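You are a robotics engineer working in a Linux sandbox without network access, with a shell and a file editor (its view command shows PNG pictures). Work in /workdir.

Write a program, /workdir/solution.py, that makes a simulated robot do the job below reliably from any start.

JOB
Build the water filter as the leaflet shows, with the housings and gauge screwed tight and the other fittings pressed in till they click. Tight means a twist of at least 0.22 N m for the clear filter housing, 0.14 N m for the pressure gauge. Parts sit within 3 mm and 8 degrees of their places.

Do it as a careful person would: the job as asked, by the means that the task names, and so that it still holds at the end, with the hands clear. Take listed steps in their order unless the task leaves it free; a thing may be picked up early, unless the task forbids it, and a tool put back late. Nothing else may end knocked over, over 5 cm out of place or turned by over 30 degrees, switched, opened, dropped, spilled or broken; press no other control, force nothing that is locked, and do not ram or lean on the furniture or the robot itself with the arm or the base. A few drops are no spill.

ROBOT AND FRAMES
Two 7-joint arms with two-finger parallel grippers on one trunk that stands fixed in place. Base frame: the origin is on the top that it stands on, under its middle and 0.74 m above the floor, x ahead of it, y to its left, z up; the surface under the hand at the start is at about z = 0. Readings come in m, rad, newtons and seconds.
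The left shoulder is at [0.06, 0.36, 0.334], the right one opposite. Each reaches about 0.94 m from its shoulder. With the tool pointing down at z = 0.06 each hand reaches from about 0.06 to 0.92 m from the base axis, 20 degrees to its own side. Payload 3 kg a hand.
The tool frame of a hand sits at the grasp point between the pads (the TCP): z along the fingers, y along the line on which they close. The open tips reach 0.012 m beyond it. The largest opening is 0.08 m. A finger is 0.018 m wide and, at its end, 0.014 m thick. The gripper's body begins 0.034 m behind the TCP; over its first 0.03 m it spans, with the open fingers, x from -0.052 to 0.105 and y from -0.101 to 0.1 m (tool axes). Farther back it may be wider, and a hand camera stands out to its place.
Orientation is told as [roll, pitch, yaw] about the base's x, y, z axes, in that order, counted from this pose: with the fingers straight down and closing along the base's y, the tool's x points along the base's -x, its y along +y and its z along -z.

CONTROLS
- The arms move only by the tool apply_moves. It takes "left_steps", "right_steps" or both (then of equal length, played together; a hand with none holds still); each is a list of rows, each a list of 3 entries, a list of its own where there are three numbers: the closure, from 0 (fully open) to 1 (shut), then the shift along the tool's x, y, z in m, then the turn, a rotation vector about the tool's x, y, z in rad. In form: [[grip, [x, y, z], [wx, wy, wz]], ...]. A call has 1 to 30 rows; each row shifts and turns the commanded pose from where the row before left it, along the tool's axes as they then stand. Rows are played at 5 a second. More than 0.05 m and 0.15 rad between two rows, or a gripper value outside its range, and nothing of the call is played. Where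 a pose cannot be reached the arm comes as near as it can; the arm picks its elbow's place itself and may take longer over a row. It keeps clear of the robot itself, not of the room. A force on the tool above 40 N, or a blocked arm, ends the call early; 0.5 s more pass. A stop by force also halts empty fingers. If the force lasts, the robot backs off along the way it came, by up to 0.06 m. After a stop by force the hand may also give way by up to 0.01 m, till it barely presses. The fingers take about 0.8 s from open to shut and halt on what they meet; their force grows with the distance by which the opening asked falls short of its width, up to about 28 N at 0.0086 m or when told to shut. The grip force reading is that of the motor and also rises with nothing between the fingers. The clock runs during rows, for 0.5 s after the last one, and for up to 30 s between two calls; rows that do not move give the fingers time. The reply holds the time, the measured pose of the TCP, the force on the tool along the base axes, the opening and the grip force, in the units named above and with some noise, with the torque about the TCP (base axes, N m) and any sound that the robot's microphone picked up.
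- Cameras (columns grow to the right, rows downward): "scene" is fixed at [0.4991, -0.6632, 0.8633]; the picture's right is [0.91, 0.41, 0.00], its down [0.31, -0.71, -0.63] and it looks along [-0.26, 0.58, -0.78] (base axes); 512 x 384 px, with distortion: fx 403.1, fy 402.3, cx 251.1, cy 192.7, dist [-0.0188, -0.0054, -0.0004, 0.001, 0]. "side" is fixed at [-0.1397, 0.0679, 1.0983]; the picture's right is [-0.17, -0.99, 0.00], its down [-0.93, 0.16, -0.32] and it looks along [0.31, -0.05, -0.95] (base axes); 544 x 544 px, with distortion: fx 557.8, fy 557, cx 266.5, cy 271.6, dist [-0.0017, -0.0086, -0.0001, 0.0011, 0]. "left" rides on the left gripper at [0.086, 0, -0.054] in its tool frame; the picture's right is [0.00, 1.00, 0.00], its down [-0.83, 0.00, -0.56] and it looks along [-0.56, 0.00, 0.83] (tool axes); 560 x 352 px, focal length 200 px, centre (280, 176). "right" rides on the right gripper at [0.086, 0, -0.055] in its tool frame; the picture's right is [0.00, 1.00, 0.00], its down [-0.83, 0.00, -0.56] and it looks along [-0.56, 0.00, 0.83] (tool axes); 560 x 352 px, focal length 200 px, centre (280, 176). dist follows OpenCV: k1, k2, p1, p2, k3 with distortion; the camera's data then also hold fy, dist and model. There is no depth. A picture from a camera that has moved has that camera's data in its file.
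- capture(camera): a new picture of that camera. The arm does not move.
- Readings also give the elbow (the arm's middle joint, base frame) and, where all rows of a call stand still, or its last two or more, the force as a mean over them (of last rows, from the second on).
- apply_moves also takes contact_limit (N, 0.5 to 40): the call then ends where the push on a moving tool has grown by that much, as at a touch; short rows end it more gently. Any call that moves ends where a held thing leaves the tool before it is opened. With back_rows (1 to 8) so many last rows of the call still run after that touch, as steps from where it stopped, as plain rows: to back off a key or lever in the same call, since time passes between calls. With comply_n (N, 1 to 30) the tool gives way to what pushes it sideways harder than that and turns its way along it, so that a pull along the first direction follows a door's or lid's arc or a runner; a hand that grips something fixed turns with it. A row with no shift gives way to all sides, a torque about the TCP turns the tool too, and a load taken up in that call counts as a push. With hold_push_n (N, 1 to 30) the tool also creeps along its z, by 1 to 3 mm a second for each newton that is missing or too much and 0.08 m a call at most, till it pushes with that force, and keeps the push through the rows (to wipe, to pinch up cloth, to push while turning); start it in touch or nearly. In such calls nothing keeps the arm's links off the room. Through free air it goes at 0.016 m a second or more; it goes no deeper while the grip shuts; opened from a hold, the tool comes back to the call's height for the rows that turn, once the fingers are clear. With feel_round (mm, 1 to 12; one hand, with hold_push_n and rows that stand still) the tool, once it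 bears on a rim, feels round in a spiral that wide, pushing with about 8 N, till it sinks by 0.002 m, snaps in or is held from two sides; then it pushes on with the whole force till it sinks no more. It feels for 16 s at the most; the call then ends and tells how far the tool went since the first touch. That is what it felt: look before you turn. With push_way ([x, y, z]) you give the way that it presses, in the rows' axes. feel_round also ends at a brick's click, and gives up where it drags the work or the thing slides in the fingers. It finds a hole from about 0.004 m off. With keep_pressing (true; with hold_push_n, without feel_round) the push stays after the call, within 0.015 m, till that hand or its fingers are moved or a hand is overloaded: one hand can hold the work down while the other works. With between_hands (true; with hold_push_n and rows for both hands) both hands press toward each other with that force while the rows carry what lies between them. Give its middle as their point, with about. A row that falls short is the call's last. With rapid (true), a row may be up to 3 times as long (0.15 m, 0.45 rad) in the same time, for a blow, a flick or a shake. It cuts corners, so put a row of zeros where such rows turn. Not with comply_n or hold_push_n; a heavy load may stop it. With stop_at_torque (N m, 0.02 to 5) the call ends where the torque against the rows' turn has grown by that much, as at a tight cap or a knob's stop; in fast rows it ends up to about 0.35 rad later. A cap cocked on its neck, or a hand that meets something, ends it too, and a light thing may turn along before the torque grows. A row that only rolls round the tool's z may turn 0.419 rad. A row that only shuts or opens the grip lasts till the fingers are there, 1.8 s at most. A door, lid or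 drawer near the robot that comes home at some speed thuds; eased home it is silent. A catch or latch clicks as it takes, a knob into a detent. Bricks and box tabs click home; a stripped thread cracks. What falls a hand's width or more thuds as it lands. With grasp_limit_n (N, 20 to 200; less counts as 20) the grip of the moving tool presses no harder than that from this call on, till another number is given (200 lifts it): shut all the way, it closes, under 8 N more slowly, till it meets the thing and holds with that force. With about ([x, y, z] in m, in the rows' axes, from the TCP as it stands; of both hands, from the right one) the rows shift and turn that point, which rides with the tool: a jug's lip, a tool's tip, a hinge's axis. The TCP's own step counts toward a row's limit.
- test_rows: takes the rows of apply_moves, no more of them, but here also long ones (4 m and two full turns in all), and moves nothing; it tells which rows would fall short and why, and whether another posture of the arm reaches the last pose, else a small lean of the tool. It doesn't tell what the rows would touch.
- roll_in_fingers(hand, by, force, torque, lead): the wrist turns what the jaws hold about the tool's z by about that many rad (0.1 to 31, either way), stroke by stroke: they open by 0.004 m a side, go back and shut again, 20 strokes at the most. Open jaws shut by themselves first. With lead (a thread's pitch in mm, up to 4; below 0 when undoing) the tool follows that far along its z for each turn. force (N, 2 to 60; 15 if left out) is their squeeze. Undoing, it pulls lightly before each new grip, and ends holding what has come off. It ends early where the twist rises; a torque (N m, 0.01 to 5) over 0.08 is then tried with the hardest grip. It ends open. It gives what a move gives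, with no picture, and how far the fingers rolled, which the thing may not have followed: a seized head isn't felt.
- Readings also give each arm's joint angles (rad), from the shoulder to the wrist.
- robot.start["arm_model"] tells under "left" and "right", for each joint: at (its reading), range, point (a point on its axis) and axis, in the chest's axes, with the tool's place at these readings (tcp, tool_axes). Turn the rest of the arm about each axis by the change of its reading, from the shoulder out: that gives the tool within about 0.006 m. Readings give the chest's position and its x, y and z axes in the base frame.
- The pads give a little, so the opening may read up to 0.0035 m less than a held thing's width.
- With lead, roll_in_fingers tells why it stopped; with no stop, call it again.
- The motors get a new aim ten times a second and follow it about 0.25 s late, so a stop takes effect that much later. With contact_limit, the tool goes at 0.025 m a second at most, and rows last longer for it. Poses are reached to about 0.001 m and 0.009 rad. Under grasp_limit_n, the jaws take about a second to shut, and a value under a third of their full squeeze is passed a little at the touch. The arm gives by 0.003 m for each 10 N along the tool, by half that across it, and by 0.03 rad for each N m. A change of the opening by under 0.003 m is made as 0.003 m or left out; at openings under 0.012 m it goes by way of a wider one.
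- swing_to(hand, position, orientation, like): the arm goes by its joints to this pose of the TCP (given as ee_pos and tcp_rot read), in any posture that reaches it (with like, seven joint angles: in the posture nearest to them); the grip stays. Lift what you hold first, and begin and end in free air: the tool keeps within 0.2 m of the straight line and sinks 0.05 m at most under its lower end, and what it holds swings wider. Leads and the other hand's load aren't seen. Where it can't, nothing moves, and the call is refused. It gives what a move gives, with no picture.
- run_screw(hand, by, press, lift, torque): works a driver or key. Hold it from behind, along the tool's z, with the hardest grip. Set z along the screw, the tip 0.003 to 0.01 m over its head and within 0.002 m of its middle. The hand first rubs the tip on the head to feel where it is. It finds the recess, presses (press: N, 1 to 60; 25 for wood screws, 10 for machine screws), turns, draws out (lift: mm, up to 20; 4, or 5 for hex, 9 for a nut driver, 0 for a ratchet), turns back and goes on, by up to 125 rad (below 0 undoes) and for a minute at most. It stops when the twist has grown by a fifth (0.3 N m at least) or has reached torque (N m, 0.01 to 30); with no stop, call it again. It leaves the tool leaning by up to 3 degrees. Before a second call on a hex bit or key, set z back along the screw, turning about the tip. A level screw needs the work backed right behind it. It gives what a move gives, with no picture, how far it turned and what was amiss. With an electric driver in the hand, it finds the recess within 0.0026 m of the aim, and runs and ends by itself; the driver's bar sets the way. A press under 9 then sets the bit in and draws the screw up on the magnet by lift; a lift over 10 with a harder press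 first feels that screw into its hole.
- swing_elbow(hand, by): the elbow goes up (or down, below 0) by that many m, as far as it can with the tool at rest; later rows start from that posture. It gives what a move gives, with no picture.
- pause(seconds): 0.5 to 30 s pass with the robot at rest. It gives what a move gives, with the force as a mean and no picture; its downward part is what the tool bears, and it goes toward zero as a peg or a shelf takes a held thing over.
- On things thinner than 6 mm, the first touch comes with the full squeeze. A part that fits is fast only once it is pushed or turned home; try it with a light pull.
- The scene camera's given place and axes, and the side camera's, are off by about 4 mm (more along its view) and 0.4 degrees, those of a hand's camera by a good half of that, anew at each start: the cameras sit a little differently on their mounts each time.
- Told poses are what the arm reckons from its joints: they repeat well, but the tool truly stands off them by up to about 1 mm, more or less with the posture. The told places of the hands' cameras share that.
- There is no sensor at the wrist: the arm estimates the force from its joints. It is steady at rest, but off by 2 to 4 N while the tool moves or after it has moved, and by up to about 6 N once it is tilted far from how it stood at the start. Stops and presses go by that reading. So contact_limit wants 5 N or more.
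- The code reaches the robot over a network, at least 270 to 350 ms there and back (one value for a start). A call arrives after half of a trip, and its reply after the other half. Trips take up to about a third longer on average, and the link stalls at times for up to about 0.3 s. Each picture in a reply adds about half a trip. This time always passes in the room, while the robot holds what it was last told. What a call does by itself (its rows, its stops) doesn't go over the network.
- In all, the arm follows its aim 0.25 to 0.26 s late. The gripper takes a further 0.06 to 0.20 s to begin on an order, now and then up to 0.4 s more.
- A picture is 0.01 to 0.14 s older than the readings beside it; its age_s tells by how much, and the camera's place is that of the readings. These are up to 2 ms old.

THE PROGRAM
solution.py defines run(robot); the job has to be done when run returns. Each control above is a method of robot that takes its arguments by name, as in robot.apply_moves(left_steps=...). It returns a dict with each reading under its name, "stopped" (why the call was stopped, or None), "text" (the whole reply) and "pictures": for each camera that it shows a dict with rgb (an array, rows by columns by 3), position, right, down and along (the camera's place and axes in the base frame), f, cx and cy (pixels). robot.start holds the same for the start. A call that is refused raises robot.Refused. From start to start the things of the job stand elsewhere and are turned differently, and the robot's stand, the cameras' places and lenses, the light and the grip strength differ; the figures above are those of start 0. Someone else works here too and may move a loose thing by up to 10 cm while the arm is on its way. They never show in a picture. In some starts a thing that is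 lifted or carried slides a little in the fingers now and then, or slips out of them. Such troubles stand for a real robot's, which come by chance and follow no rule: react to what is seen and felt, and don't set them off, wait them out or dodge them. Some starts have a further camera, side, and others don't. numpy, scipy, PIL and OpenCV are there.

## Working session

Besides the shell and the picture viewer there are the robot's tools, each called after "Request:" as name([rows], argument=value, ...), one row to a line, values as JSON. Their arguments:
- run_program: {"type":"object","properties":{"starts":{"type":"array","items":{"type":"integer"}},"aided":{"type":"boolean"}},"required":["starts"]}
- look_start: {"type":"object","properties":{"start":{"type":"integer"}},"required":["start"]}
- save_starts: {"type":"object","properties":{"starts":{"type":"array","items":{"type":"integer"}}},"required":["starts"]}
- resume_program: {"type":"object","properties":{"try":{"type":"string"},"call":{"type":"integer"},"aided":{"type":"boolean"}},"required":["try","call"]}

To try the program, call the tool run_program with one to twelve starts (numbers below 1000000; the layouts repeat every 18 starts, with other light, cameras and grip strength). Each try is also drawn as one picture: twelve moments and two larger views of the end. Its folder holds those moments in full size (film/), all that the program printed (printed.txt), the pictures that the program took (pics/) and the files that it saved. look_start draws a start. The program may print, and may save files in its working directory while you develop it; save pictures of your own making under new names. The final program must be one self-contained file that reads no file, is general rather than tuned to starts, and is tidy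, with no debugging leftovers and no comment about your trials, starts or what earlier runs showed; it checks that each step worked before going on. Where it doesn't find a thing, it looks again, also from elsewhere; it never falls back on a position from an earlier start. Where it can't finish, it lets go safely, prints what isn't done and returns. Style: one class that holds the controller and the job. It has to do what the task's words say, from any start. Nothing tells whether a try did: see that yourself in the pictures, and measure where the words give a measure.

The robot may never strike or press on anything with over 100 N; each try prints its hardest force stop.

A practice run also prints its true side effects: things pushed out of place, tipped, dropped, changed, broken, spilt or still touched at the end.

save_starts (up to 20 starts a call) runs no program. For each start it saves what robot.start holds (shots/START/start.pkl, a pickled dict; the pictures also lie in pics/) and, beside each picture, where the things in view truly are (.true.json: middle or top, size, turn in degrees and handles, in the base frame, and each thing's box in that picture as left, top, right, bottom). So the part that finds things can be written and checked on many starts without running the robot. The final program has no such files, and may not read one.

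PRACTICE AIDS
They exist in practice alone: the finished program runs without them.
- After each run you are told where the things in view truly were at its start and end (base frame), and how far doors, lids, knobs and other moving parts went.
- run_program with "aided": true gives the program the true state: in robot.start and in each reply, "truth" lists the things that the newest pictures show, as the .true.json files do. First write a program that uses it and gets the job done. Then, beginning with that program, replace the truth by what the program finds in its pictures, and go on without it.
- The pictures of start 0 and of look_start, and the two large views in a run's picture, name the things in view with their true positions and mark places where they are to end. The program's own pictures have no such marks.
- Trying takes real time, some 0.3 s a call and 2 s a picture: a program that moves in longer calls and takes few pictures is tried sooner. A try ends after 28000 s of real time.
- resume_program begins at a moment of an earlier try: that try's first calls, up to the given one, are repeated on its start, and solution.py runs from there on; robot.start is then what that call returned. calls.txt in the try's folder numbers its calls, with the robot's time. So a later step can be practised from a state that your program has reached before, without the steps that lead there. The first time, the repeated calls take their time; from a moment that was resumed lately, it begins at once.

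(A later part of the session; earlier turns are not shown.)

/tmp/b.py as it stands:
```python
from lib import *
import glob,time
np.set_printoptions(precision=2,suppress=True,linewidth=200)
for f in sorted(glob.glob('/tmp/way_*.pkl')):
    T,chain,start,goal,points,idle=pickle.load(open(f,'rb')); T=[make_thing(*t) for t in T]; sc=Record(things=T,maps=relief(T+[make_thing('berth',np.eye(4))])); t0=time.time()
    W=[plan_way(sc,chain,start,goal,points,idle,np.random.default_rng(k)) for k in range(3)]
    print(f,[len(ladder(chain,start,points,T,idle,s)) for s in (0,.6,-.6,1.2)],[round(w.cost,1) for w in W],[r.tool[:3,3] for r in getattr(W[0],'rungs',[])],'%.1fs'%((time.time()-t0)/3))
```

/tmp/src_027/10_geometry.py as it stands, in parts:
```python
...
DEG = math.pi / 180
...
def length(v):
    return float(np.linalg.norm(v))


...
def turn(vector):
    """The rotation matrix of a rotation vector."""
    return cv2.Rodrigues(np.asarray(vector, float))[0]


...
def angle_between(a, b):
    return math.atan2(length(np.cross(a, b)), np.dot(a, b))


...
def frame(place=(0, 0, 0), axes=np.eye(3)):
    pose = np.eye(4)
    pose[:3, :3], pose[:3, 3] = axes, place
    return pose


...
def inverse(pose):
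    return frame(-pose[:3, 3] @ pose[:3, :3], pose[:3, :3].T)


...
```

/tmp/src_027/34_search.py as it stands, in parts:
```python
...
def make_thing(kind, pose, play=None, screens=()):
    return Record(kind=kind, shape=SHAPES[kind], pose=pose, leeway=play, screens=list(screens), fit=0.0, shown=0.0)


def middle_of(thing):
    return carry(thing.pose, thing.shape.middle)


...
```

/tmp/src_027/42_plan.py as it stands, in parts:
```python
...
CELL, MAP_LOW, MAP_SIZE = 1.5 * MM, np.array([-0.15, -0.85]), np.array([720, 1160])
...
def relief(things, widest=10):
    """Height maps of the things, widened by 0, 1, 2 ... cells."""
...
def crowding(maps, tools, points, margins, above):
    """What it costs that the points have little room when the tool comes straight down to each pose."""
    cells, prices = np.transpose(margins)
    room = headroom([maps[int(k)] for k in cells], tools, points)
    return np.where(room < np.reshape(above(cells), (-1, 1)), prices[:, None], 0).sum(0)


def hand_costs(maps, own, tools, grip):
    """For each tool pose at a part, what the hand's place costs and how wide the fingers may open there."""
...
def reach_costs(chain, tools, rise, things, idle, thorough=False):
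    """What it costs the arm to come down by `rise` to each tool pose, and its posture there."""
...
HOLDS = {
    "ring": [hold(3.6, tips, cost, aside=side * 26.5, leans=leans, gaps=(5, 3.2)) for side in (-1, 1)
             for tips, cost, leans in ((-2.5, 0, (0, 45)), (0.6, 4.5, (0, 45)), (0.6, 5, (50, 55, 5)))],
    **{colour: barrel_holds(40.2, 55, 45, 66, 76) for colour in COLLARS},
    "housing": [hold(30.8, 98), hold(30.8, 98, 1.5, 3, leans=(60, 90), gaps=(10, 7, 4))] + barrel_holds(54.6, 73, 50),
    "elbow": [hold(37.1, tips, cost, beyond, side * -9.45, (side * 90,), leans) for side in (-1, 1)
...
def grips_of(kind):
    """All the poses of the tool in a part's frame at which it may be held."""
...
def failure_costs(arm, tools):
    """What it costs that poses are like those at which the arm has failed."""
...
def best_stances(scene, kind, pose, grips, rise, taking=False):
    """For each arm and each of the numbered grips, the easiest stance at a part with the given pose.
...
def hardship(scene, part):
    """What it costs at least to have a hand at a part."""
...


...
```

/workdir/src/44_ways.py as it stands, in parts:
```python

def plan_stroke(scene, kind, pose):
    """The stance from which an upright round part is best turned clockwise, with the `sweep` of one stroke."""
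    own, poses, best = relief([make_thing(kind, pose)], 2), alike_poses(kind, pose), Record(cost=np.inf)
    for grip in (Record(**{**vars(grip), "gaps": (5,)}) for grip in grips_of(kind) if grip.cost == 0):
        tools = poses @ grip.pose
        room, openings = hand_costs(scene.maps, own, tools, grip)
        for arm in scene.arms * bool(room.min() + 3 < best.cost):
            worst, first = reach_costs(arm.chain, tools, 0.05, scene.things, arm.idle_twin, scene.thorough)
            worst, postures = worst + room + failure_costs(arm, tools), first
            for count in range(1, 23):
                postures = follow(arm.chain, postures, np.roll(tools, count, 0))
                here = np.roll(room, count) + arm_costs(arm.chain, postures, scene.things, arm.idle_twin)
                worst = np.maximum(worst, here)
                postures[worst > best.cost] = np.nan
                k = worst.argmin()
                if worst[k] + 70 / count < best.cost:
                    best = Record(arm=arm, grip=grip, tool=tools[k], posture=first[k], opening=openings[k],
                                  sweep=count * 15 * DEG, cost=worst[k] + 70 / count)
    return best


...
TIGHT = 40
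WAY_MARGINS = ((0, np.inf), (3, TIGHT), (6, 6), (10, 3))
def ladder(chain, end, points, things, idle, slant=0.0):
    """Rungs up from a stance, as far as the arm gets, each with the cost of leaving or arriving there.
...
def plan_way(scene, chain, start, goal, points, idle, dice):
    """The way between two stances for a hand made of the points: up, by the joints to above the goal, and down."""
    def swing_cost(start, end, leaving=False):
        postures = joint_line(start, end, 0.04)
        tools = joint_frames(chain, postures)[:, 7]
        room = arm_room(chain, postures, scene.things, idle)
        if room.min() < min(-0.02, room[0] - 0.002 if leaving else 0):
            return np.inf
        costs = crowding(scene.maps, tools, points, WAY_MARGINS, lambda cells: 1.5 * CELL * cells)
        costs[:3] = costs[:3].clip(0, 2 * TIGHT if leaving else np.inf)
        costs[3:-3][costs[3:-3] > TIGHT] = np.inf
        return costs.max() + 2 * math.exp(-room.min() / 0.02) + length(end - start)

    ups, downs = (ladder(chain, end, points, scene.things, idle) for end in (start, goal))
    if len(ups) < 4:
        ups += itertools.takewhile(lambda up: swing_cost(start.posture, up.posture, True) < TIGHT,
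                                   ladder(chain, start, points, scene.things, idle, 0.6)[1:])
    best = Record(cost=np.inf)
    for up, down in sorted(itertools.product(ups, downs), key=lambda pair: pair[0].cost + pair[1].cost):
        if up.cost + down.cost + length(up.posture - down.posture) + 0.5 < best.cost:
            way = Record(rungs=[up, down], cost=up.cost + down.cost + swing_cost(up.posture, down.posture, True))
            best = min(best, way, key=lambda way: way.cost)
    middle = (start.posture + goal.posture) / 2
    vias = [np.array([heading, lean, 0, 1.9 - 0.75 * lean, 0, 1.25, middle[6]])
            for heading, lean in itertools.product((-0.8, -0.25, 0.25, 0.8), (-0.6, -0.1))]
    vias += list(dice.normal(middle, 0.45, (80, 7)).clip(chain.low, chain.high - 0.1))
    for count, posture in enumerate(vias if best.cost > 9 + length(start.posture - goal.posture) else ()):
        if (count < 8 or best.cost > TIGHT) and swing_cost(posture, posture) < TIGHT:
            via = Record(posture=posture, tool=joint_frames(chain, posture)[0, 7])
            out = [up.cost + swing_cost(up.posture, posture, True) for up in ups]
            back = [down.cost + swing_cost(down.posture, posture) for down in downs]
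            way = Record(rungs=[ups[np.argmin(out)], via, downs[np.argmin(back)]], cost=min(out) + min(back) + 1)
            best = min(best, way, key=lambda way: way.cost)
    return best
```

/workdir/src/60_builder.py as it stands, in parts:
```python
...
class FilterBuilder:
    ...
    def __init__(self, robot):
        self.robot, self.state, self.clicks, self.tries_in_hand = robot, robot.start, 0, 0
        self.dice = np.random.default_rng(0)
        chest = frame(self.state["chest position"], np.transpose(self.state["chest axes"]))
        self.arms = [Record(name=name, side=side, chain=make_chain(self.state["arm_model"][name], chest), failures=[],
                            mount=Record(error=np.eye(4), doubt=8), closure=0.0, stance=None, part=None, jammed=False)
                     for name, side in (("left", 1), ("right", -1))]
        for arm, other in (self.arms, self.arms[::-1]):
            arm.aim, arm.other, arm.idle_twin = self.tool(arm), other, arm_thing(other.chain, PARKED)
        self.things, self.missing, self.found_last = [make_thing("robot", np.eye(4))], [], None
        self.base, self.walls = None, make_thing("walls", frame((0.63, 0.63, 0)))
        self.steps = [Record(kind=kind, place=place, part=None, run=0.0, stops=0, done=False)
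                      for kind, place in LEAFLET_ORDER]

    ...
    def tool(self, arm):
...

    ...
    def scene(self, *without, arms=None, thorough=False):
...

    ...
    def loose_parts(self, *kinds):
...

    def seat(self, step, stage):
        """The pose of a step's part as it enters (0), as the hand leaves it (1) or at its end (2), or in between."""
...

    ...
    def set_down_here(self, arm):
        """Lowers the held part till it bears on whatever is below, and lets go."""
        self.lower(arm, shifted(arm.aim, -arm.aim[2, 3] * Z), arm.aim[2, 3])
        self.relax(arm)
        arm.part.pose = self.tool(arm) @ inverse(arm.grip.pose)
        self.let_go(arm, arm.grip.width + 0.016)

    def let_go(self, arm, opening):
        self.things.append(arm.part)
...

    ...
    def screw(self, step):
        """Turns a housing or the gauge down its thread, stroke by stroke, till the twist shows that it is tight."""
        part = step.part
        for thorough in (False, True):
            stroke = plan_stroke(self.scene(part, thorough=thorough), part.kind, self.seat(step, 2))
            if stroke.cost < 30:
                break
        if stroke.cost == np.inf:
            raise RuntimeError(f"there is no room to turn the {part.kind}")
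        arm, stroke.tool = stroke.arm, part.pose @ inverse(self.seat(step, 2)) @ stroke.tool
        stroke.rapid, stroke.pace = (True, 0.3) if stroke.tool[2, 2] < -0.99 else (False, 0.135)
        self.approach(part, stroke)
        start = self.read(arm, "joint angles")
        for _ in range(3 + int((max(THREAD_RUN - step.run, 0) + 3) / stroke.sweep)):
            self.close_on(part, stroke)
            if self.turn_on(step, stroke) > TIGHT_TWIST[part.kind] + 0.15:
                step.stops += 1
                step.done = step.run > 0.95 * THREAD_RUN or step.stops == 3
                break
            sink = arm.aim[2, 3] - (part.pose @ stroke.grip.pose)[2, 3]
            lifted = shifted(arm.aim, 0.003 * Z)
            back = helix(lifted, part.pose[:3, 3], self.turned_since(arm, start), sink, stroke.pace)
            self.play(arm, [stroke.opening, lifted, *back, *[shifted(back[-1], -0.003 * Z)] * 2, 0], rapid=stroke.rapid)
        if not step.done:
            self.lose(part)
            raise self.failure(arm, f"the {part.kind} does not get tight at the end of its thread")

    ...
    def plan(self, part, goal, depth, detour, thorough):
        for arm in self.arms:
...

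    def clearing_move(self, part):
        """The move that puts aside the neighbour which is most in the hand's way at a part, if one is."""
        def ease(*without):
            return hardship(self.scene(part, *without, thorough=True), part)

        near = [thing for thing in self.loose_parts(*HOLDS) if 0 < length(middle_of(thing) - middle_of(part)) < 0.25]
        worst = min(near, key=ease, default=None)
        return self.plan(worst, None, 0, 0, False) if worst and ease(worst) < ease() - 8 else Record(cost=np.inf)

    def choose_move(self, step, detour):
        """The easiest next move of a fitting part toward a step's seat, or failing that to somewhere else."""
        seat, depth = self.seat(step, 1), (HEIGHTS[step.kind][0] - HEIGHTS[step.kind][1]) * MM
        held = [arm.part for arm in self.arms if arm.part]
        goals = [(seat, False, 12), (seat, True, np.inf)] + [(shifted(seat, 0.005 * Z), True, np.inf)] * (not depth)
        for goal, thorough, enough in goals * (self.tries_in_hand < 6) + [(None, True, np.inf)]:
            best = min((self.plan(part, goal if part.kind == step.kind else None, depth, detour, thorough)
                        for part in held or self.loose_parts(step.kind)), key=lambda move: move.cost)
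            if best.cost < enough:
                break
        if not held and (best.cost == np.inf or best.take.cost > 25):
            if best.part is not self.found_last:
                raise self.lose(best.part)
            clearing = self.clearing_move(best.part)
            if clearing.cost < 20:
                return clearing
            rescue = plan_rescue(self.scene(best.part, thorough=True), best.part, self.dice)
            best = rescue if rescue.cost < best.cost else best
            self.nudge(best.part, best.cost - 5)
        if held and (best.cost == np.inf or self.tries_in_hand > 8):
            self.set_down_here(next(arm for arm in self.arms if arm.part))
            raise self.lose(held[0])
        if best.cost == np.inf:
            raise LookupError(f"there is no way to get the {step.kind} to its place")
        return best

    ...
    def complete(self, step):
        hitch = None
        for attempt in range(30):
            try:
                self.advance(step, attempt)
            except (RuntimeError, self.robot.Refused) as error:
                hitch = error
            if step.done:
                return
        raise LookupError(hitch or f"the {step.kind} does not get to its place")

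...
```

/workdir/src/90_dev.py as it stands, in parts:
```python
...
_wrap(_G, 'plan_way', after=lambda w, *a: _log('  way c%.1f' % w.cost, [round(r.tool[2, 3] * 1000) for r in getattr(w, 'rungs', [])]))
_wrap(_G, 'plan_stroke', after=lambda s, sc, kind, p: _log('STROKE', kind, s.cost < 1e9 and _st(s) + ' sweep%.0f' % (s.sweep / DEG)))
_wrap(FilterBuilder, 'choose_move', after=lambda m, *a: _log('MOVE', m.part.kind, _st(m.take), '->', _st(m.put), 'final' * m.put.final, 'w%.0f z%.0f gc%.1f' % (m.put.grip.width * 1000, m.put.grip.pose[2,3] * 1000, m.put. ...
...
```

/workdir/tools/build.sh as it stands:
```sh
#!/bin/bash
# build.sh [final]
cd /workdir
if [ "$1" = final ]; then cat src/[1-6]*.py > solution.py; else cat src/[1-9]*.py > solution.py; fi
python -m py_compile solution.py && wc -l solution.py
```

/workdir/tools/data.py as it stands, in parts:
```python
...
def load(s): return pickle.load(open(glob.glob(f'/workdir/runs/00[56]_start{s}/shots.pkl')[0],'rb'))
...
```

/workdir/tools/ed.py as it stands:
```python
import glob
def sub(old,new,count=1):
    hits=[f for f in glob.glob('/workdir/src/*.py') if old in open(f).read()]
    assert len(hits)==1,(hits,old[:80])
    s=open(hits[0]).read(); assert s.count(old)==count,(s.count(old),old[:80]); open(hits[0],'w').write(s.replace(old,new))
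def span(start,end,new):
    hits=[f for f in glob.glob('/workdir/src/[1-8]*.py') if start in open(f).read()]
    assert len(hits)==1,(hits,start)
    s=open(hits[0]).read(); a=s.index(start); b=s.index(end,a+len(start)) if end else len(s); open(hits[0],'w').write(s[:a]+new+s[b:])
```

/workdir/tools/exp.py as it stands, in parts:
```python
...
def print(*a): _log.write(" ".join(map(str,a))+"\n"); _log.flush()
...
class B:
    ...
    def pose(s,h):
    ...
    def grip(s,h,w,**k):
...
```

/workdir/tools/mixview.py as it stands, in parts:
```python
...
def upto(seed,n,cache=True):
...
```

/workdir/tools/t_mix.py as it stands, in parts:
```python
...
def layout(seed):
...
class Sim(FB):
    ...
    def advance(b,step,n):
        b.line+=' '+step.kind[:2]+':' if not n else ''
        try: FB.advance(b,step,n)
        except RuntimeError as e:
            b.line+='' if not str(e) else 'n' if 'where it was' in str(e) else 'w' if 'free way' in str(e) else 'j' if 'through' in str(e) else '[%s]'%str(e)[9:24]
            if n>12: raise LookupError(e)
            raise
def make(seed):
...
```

```bash
cd /workdir/tools; export OMP_NUM_THREADS=1; cat > /tmp/c.py <<'E'
from lib import *
np.set_printoptions(precision=2,suppress=True,linewidth=200)
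for f in ('19_1','108_2','23_2','108_1'):
    T,chain,start,goal,points,idle=pickle.load(open(f'/tmp/way_{f}.pkl','rb')); T=[make_thing(*t) for t in T]; sc=Record(things=T,maps=relief(T+[make_thing('berth',np.eye(4))]))
    print(f,[(t.kind,t.pose[:3,3]) for t in T if length((t.pose-start.tool)[:2,3])<0.22], start.tool[:3])
    for s in (.3,.6):
      L=ladder(chain,start,points,T,idle,s)
      print(s,crowding(sc.maps,np.array([r.tool for r in L]),points,WAY_MARGINS,lambda c:1.5*CELL*c))
E
python < /tmp/c.py
```

```text
19_1 [('blue board', array([ 0.31, -0.39,  0.  ])), ('spout', array([ 0.39, -0.45,  0.01]))] [[-0.96  0.   -0.26  0.27]
 [-0.03  0.99  0.13 -0.48]
 [ 0.26  0.13 -0.96  0.05]]
0.3 [0. 0. 0. 0. 0. 0. 0. 0. 0. 0. 0. 0.]
0.6 [0. 0. 9. 9. 0. 0. 0. 0. 0. 0. 0. 0.]
108_2 [('blue board', array([ 0.28, -0.33,  0.  ])), ('spout', array([ 0.37, -0.38,  0.01]))] [[-0.69  0.61 -0.4   0.25]
 [ 0.53  0.79  0.3  -0.39]
 [ 0.5   0.   -0.87  0.05]]
0.3 [9. 3. 0. 0. 0. 0. 0. 0. 0. 0. 0. 0.]
0.6 [ 9.  9. 49. 49.  0.  3.  0.  0.  0.  0.  0.  0.]
23_2 [('blue board', array([ 0.28, -0.33,  0.  ])), ('spout', array([ 0.37, -0.38,  0.01])), ('knob', array([ 0.31, -0.32,  0.01]))] [[ 0.46  0.38  0.8   0.33]
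 [ 0.19 -0.92  0.33 -0.42]
 [ 0.87 -0.   -0.5   0.07]]
0.3 [ 9. inf inf]
0.6 [ 9. inf inf inf  3.  0.  0.  0.  0.  0.  0.  0.]
108_1 [('base', array([ 0.28, -0.06,  0.  ])), ('ring', array([0.3 , 0.03, 0.03])), ('ring', array([ 0.3 , -0.06,  0.03])), ('ring', array([ 0.31, -0.14,  0.03])), ('cream', array([0.3 , 0.03, 0.04])), ('black', array([ 0.3 , -0.06,  0.04])), ('green', array([ 0.31, -0.14,  0.04])), ('housing', array([0.3 , 0.03, 0.04])), ('housing', array([ 0.3 , -0.06,  0.04])), ('housing', array([ 0.31, -0.14,  0.04])), ('elbow', array([0.23, 0.06, 0.04])), ('gauge', array([0.24, 0.  , 0.04])), ('stopper', array([ 0.24, -0.06,  0.03]))] [[ 0.43  0.5   0.75  0.23]
 [ 0.25 -0.87  0.43 -0.06]
 [ 0.87  0.   -0.5   0.1 ]]
0.3 [3. 0.]
0.6 [3.]
```

```bash
cd /workdir/tools; export OMP_NUM_THREADS=1; cat > /tmp/c.py <<'E'
from ed import *
span('    if len(ups) < 4:\n','    best = Record(cost=np.inf)\n    for up, down','''    if len(ups) < 4:
        ups += itertools.takewhile(lambda up: tightness(up.tool[None])[0] < TIGHT,
                                   ladder(chain, start, points, scene.things, idle, 0.3)[1:])
''')
sub('''    def swing_cost(start, end, leaving=False):
''','''    def tightness(tools):
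        return crowding(scene.maps, tools, points, WAY_MARGINS, lambda cells: 1.5 * CELL * cells)

    def swing_cost(start, end, leaving=False):
''')
sub('''        costs = crowding(scene.maps, tools, points, WAY_MARGINS, lambda cells: 1.5 * CELL * cells)
''','''        costs = tightness(tools)
''')
sub('dice.normal(middle, 0.45, (80, 7))','dice.normal(middle, 0.45, (300, 7))')
E
python < /tmp/c.py; python < /tmp/b.py; (python t_mix.py "[19,23,10,95]" > /tmp/a.txt 2>&1 & python t_mix.py "[24,108,27,49]"; wait; cat /tmp/a.txt)
```

```text
/tmp/way_108_1.pkl [12, 1, 2, 1] [inf, inf, inf] [] 1.3s
/tmp/way_108_2.pkl [1, 12, 1, 8] [np.float64(21.0), inf, np.float64(20.7)] [array([ 0.34, -0.41,  0.35]), array([0.25, 0.14, 0.29]), array([ 0.24, -0.12,  0.12])] 3.5s
/tmp/way_108_3.pkl [1, 12, 1, 8] [np.float64(21.7), np.float64(31.2), np.float64(29.8)] [array([ 0.35, -0.41,  0.38]), array([0.25, 0.13, 0.3 ]), array([ 0.24, -0.12,  0.12])] 2.3s
/tmp/way_19_1.pkl [1, 12, 1, 11] [np.float64(10.2), np.float64(10.2), np.float64(10.2)] [array([ 0.35, -0.52,  0.35]), array([ 0.34, -0.07,  0.46]), array([0.36, 0.13, 0.18])] 0.7s
/tmp/way_19_2.pkl [1, 12, 1, 11] [np.float64(10.0), np.float64(10.0), np.float64(10.0)] [array([ 0.35, -0.52,  0.35]), array([0.43, 0.02, 0.41]), array([0.37, 0.13, 0.18])] 0.6s
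/tmp/way_19_3.pkl [1, 12, 1, 11] [np.float64(15.9), np.float64(15.9), np.float64(15.9)] [array([ 0.35, -0.52,  0.35]), array([ 0.34, -0.07,  0.46]), array([0.38, 0.3 , 0.12])] 0.4s
/tmp/way_23_1.pkl [11, 9, 12, 5] [inf, inf, inf] [] 2.2s
/tmp/way_23_2.pkl [2, 12, 2, 11] [inf, inf, inf] [] 1.0s
/tmp/way_23_3.pkl [2, 12, 2, 11] [inf, inf, inf] [] 1.1s
/tmp/way_24_1.pkl [12, 12, 4, 7] [np.float64(21.6), np.float64(30.1), np.float64(21.7)] [array([0.38, 0.28, 0.17]), array([0.36, 0.65, 0.13]), array([0.19, 0.11, 0.11])] 1.1s
/tmp/way_24_2.pkl [12, 12, 4, 7] [np.float64(21.6), np.float64(30.1), np.float64(21.7)] [array([0.38, 0.28, 0.17]), array([0.36, 0.65, 0.13]), array([0.19, 0.11, 0.11])] 1.1s
/tmp/way_24_3.pkl [12, 12, 4, 7] [np.float64(21.6), np.float64(30.1), np.float64(21.7)] [array([0.38, 0.28, 0.17]), array([0.36, 0.65, 0.13]), array([0.19, 0.11, 0.11])] 1.1s
24 [251  62] -175  ga:s60 kn:>> 24s
108 [280 -56] -89  ga:s45 st:> kn:www> 40s
27 [225 -15] -2  ri:nXXXX ho:nA> el:>>> ga:s30 st:> 45s
49 [236 -62] 19  ri:nXXXX ga:s30 34s
Still running in the background as job /tmp/bash_jobs.1000/6140928245e9 (pid 18390).
```

```bash
cd /workdir/tools; export OMP_NUM_THREADS=1; cat /tmp/a.txt; kill -- -$(cat /tmp/bash_jobs.1000/6140928245e9/pid); cat > /tmp/c.py <<'E'
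from t_mix import *
import os
np.set_printoptions(precision=3,suppress=True,linewidth=200)
seed=int(os.environ['S']); b=make(seed)
try:
    for st in b.steps[:3]: b.complete(st)
except LookupError as e: print(e)
print(b.line,layout(seed)[0])
p=(b.loose_parts('ring')+b.missing)[0]; print(p.pose[:3,3],p.pose[:3,2])
near=[t for t in b.things if t is not p and t.kind in lib.HOLDS and length(middle_of(t)-middle_of(p))<0.35]
print('now',lib.hardship(b.scene(p,thorough=True),p),'none',lib.hardship(b.scene(p,*near,thorough=True),p))
for t in near: print(t.kind,middle_of(t),lib.hardship(b.scene(p,t,thorough=True),p),lib.hardship(b.scene(p,*[o for o in near if o is not t],thorough=True),p))
E
S=27 python < /tmp/c.py > /tmp/a.txt 2>&1 & S=49 python < /tmp/c.py; wait; cat /tmp/a.txt
```

```text
19 [290 -96] 14  ga:s30 kn:> 35s
23 [253 -24] -30  ri:n(ho) ga:wwwwwwwwwwnXXXX 57s
10 [310 120] -100  ho:> ga:[no room to turn][no room to turn][no room to turn][no room to turn][no room to turn][no room to turn][no room to turn][no room to turn][no room to turn][no room to turn][no room to turn][no room to turn][no room to turn]XXXX st:>> 38s
there is no way to get the ring to its place
 ri: ri: ri:n 0
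[0.178 0.361 0.015] [ 0. -0.  1.]
now 30 none 9.822632174551568
housing [0.302 0.19  0.064] 30 11.31160003226173
housing [0.342 0.383 0.064] 30 13.7483250321936
housing [0.267 0.366 0.064] 30 30
elbow [0.338 0.257 0.017] 30 9.822632174551568
stopper [0.23  0.35  0.021] 30 13.7483250321936
there is no way to get the ring to its place
 ri: ri: ri:n 0
[0.178 0.361 0.015] [ 0. -0.  1.]
now 30 none 9.822632174551568
housing [0.08  0.25  0.027] 30 9.822632174551568
housing [0.334 0.332 0.064] 30 30
housing [0.291 0.372 0.064] 30 30
elbow [0.293 0.211 0.017] 30 9.822632174551568
stopper [0.238 0.35  0.016] 30 11.31160003226173
```

```bash
cd /workdir/tools; export OMP_NUM_THREADS=1; cat > /tmp/c.py <<'E'
from ed import *
span('''        near = [thing for thing in self.loose_parts(*HOLDS)''','''    def choose_move''','''        def blame(thing):
            return ease(*(other for other in near if other is not thing)) - ease(thing)

        near = [thing for thing in self.loose_parts(*HOLDS) if 0 < length(middle_of(thing) - middle_of(part)) < 0.25]
        moves = (self.plan(thing, None, 0, 0, False) for thing in sorted(near, key=blame)[::-1][:2] if blame(thing) > -8)
        return next((move for move in moves if move.cost < 20), None) if ease(*near) < ease() - 8 else None

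''')
sub('''            if clearing.cost < 20:
''','''            if clearing:
''')
sub('''        arm.part.pose = self.tool(arm) @ inverse(arm.grip.pose)
        self.let_go(arm, arm.grip.width + 0.016)
''','''        arm.part.pose = self.tool(arm) @ inverse(arm.grip.pose)
        arm.failures.append(arm.aim)
        self.let_go(arm, arm.grip.width + 0.016)
''')
sub('''(RuntimeError, self.robot.Refused) as error''','''self.hitches as error''',2)
sub('''        self.dice = np.random.default_rng(0)
''','''        self.dice = np.random.default_rng(0)
        self.hitches = (RuntimeError, ValueError, ArithmeticError, cv2.error, robot.Refused)
''')
E
python < /tmp/c.py; cat > /tmp/c.py <<'E'
from mixview import *
b,step,part=upto(10,10); part.pose=b.seat(step,2); sc=b.scene(part,thorough=True)
S=lib.best_stances(sc,'gauge',part.pose,dict(enumerate(lib.grips_of('gauge'))),0.05)
for k,s in S.items(): print(k,s.grip.cost,'lean%.0f'%(angle_between(s.tool[:3,2],-Z)/DEG),'%.1f'%s.cost,s.posture.round(2))
for c in (0.5,1.5):
    for g in lib.grips_of('gauge'):
        if g.cost<=c+1e-9: g.cost=0
    s=lib.plan_stroke(sc,'gauge',part.pose); print(c,s.cost,getattr(s,'sweep',0)/DEG)
E
timeout 400 python t_mix.py "[27,49,23]" > /tmp/a.txt 2>&1 & python < /tmp/c.py; wait; cat /tmp/a.txt
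```

```text
('left', 15) 0.5 lean60 13.7 [ 1.18  0.19  0.    2.87 -1.4   1.06 -3.23]
('right', 11) 0.8 lean75 11.2 [ 1.4   0.62 -0.    2.22 -2.17  1.12 -0.26]
('left', 38) 2.3 lean75 6.9 [ 1.45  0.41 -0.08  2.76 -1.25  1.27  0.02]
('left', 11) 0.8 lean75 10.5 [ 1.32  0.41  0.    2.76 -1.3   1.3   0.04]
('right', 24) 1.3 lean75 8.4 [ 0.77  0.84  0.71  2.15 -2.13  1.59 -0.51]
('left', 24) 1.3 lean75 10.5 [ 1.33  0.39  0.    2.77 -1.3   1.31  0.02]
('left', 23) 1.3 lean60 10.2 [ 1.18  0.19  0.    2.87 -1.4   1.06 -0.08]
('left', 10) 0.8 lean60 10.0 [ 1.18  0.22  0.    2.86 -1.41  1.06 -0.07]
('right', 10) 0.8 lean60 3.7 [ 0.71  0.74  0.7   2.15 -1.98  1.27 -0.59]
('right', 23) 1.3 lean60 3.7 [ 0.72  0.72  0.7   2.15 -1.97  1.26 -0.6 ]
('left', 5) 0.0 lean15 9.7 [ 1.67  0.14 -0.73  2.82  2.39  0.07 -2.21]
('right', 18) 0.5 lean15 9.4 [ 1.29  0.52 -0.08  2.11 -0.47  0.47  1.64]
('left', 34) 1.5 lean60 9.4 [ 1.22  0.21  0.    2.86 -1.36  1.06 -3.22]
('right', 5) 0.0 lean15 9.4 [ 1.3   0.53 -0.09  2.1  -0.47  0.46  1.64]
('right', 36) 2.3 lean45 2.0 [ 1.3   0.53 -0.    2.14 -1.56  0.66 -0.71]
('left', 21) 0.5 lean30 8.5 [ 2.32  0.46 -1.5   2.87 -2.    0.01  0.  ]
('right', 38) 2.3 lean75 7.6 [ 1.42  0.61 -0.    2.24 -2.16  1.13 -0.25]
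('right', 19) 0.5 lean0 7.4 [ 1.52  0.57 -0.32  2.06  0.32  0.57  1.5 ]
('right', 6) 0.0 lean0 7.4 [ 1.51  0.58 -0.31  2.05  0.32  0.56  1.5 ]
('right', 17) 0.5 lean30 6.6 [ 1.95  0.66 -0.71  2.22 -0.37  0.16  1.5 ]
('right', 4) 0.0 lean30 6.6 [ 1.95  0.68 -0.71  2.22 -0.35  0.15  1.49]
('right', 21) 0.5 lean30 4.1 [ 1.21  0.51 -0.    2.13 -1.19  0.45 -1.11]
('right', 8) 0.0 lean30 4.1 [ 1.21  0.53 -0.    2.12 -1.21  0.45 -1.09]
('left', 37) 2.3 lean60 4.0 [ 1.22  0.21  0.    2.86 -1.36  1.06 -0.08]
('right', 37) 2.3 lean60 3.8 [ 1.34  0.53 -0.    2.21 -2.09  0.81 -0.4 ]
('right', 9) 0.8 lean45 2.0 [ 1.29  0.54 -0.    2.12 -1.57  0.65 -0.72]
('right', 22) 1.3 lean45 2.0 [ 1.29  0.53 -0.    2.12 -1.56  0.65 -0.73]
0.5 83.65915421122637 14.999999999999998
1.5 45.523016886506156 29.999999999999996
27 [225 -15] -2  ri:n(ho)(ho) ho:nA> el:>>> ga:s30 st:> 46s
49 [236 -62] 19  ri:n(ho)(ho) ga:s30 38s
23 [253 -24] -30  ri:n(ho) ga:wwwwwwwwwwnXXXX 54s
```

```bash
cd /workdir/tools; export OMP_NUM_THREADS=1; cat > /tmp/c.py <<'E'
from ed import *
sub('def plan_stroke(scene, kind, pose):','def plan_stroke(scene, kind, pose, dearest):')
sub('''    """The stance from which an upright round part is best turned clockwise, with the `sweep` of one stroke."""
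''','''    """The stance from which an upright round part is best turned clockwise, with the `sweep` of one stroke.

    Only grips that cost no more than `dearest` are tried.
    """
''')
sub('for grip in grips_of(kind) if grip.cost == 0):','for grip in grips_of(kind) if grip.cost <= dearest):')
sub('worst + room + failure_costs(arm, tools), first','worst + room + 5 * grip.cost + failure_costs(arm, tools), first')
sub('''        for thorough in (False, True):
            stroke = plan_stroke(self.scene(part, thorough=thorough), part.kind, self.seat(step, 2))
            if stroke.cost < 30:
''','''        for thorough, dearest, enough in ((False, 0, 30), (True, 0, np.inf), (True, 1.5, np.inf)):
            stroke = plan_stroke(self.scene(part, thorough=thorough), part.kind, self.seat(step, 2), dearest)
            if stroke.cost < enough:
''')
sub('after=lambda s, sc, kind, p:','after=lambda s, sc, kind, *p:')
E
python < /tmp/c.py; sed -i 's/if n>12: raise/if n>28: raise/' t_mix.py; timeout 300 python t_mix.py "[23]" > /tmp/a.txt 2>&1 & python t_mix.py "[10]"; wait; cat /tmp/a.txt
(for k in $(seq 200 2 259); do timeout 150 python t_mix.py "[$k]" || echo $k TIMEOUT; done > /tmp/m0.txt 2>&1 &  for k in $(seq 201 2 259); do timeout 150 python t_mix.py "[$k]" || echo $k TIMEOUT; done > /tmp/m1.txt 2>&1; wait)
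```

```text
10 [310 120] -100  ho:> ga:s30 st:>> 27s
23 [253 -24] -30  ri:n(ho) ga:wwwwwwwwwwnXXXX 54s
Still running in the background as job /tmp/bash_jobs.1000/e0a71490e44c (pid 18564).
```

```bash
sort -n /tmp/m0.txt /tmp/m1.txt | cut -c1-150
```

```text
200 [217 -30] 174  ri:n(ho) ho:> ga:s60 kn:> 36s
201 [278   1] -99  ho:> ga:s60 30s
202 [303  58] -10  ga:s60 26s
203 [354  44] 85  ga:s60 13s
204 [309 121] -12  ga:s60 st:> 28s
205 [327 -25] -64  el:>> ga:>s60 36s
206 [315 -26] -91  ri:n(ho) ga:s60 16s
207 [334 100] 158  ga:s60 22s
208 [295 129] -111  ga:[no room to turn][no room to turn][no room to turn][no room to turn][no room to turn][no room to turn][no room to turn][no room
209 [293 -38] 175  ga:s60 25s
210 [294  39] 82  ri:n(st) el:>> ga:>s60 40s
211 [303  22] 0  ga:s45 18s
212 [260 -29] 160  ga:s60 35s
213 [324  74] 166  ga:s45 23s
214 [257 -40] 4  ri:n(ho) ga:s30 kn:>> 33s
215 [275 -28] -95  ga:wwwwwwn(sp)s60 42s
216 [361  83] -61  ho:> ga:s60 19s
217 [296 117] -99  ho:nn ga:s30 46s
218 [296 -83] -102  gr:> ga:s60 13s
219 [312  28] -95  ho:> ga:s60 23s
220 [338 -38] -97  el:>> ga:s60 st:> 38s
221 [262  57] -4  ga:s60 21s
222 [ 357 -113] 13  ho:> ga:s45 17s
223 [257  57] -100  ga:s30 st:>> 34s
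224 [313 -60] 179  ho:> ga:s60 14s
225 [240 -52] 163  ga:s60 13s
226 [289  98] 114  ga:s60 12s
227 [316 -58] 11  el:>> ga:s45 29s
228 [330 -39] -171  ga:s60 13s
229 [283 -29] -81  ga:s60 21s
230 [267 -64] -3  ga:s30 26s
231 [334  75] -138  ga:s60 12s
232 [310 -39] -173  el:>> ga:s60 17s
233 [325 115] -166  ho:> el:>> ga:s60 36s
234 [342  25] 99  ga:s60 11s
235 [358  -5] 7  ho:> ga:s60 31s
236 [241 -57] -20  ga:s30 25s
237 [360 -41] 7  ga:s60 23s
238 [356 -14] -31  ga:s60 13s
239 [377 -30] -32  bl:nA> ga:s60 29s
240 [307 -46] 178  ri:n(ho) ga:s60 25s
241 [359  25] -160  ga:s60 st:> 17s
242 [337  98] -26  ga:s60 20s
243 [350  93] 0  ho:> ga:s45 st:> 16s
244 [288  74] 10  ho:nn ga:s60 41s
245 [372  91] 4  ga:s60 11s
246 [315  -6] 173  ho:> ga:s60 17s
247 [377  -2] 77  ri:n(ho) ga:s60 17s
248 [259 -30] -158  ri:n(ho) ga:s60 23s
249 [319 -42] -57  ri:n(ho) ga:s60 17s
250 [ 309 -122] 173  ga:>s60 24s
251 [302 119] 0  ga:s45 12s
252 [297 -21] 176  ri:n(ho) ga:s60 27s
253 [302 -49] 178  ho:> ga:s60 26s
254 [271  10] -5  ga:s60 18s
255 [337  45] 77  ho:> el:>> ga:>s60 22s
256 [385 -95] 75  ga:s45 12s
257 [339  95] 76  ho:> ga:>>s60 31s
258 [282 -48] 0  ga:s30 kn:> 21s
259 [331  75] -173  ho:> ho:> ga:s60 18s
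```

```bash
cd /workdir/tools; export OMP_NUM_THREADS=1; grep ^208 /tmp/m0.txt | sed 's/\[no room to turn\]//g'; cat > /tmp/c.py <<'E'
from mixview import *
b,step,part=upto(208,10); part.pose=b.seat(step,2); sc=b.scene(part,thorough=True); own=relief([part],2)
poses=np.array([part.pose@frame(axes=turn(k*5*DEG*Z)) for k in range(72)])
for n,g in enumerate(lib.grips_of('gauge')):
    g=Record(**{**vars(g),'gaps':(5,)}); tools=poses@g.pose; room,_=lib.hand_costs(sc.maps,own,tools,g)
    for arm in sc.arms:
        c=lib.reach_costs(arm.chain,tools,0.05,sc.things,arm.idle_twin,True)[0]
        if np.isfinite(c+room).any(): print('%2d %.1f %4.0f %5s'%(n,g.cost,angle_between(tools[0][:3,2],-Z)/DEG,arm.name),''.join('#' if np.isfinite(a+r) else 'h' if np.isfinite(r) else '-' if np.isfinite(a) else ' ' for a,r in zip(c,room)))
E
cat > /tmp/a.py <<'E'
from t_mix import *
np.set_printoptions(precision=3,suppress=True,linewidth=200)
b=make(23)
try:
    for st in b.steps[:11]: b.complete(st)
except LookupError as e: print(e)
p=(b.loose_parts('gauge')+b.missing)[0]; print(b.line,p.pose[:3,3],p.pose[:3,2],[t.pose[:3,3] for t in layout(23)[1] if t.kind=='gauge'])
E
python < /tmp/a.py > /tmp/a.txt 2>&1 & python < /tmp/c.py; wait; cat /tmp/a.txt
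```

```text
208 [295 129] -111  ga:XXXX 149s
 5 0.0   15  left         ----##hhhhhhhh#                  ---------------------          
 6 0.0    0 right --------------#---------------------------------------------------------
10 0.8   60 right           -------------------                           hhhhhh#-------  
11 0.8   75  left            -----------------------------                 hhhhh#---------
11 0.8   75 right               ------------                               hhhhh#-------  
18 0.5   15  left     -  ---- h#hhhhhhhhh                ------------------------         
19 0.5    0 right --------------#---------------------------------------------------------
20 0.5   15  left    ------------------------                ----  -hh#- --- -            
23 1.3   60 right           -------------------                           hhhhhh#-------  
24 1.3   75 right               ------------                               hhhhh#-------  
36 2.3   45 right ---------------------------------------   hhhh        hhhhhhhh#---------
37 2.3   60 right           -------------------                            hhhhh##------  
38 2.3   75  left -         -------------------------------                 hhhh##--------
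38 2.3   75 right              -------------                                hhhh##------  
there is no way to get the gauge to its place
 ri: ri: ri:n(ho) cr: bl: gr: ho: ho: ho: el:> ga:wwwwwwwwwwn [ 0.331 -0.42  -0.035] [0. 0. 1.] [array([ 0.331, -0.42 ,  0.008])]
```

```bash
cd /workdir; awk 'length>120{print FILENAME": "FNR}' src/[1-6]*; tools/build.sh; cp -r src /tmp/src_029; pgrep -a python | head
```

```text
src/60_builder.py: 633
2587 solution.py
```

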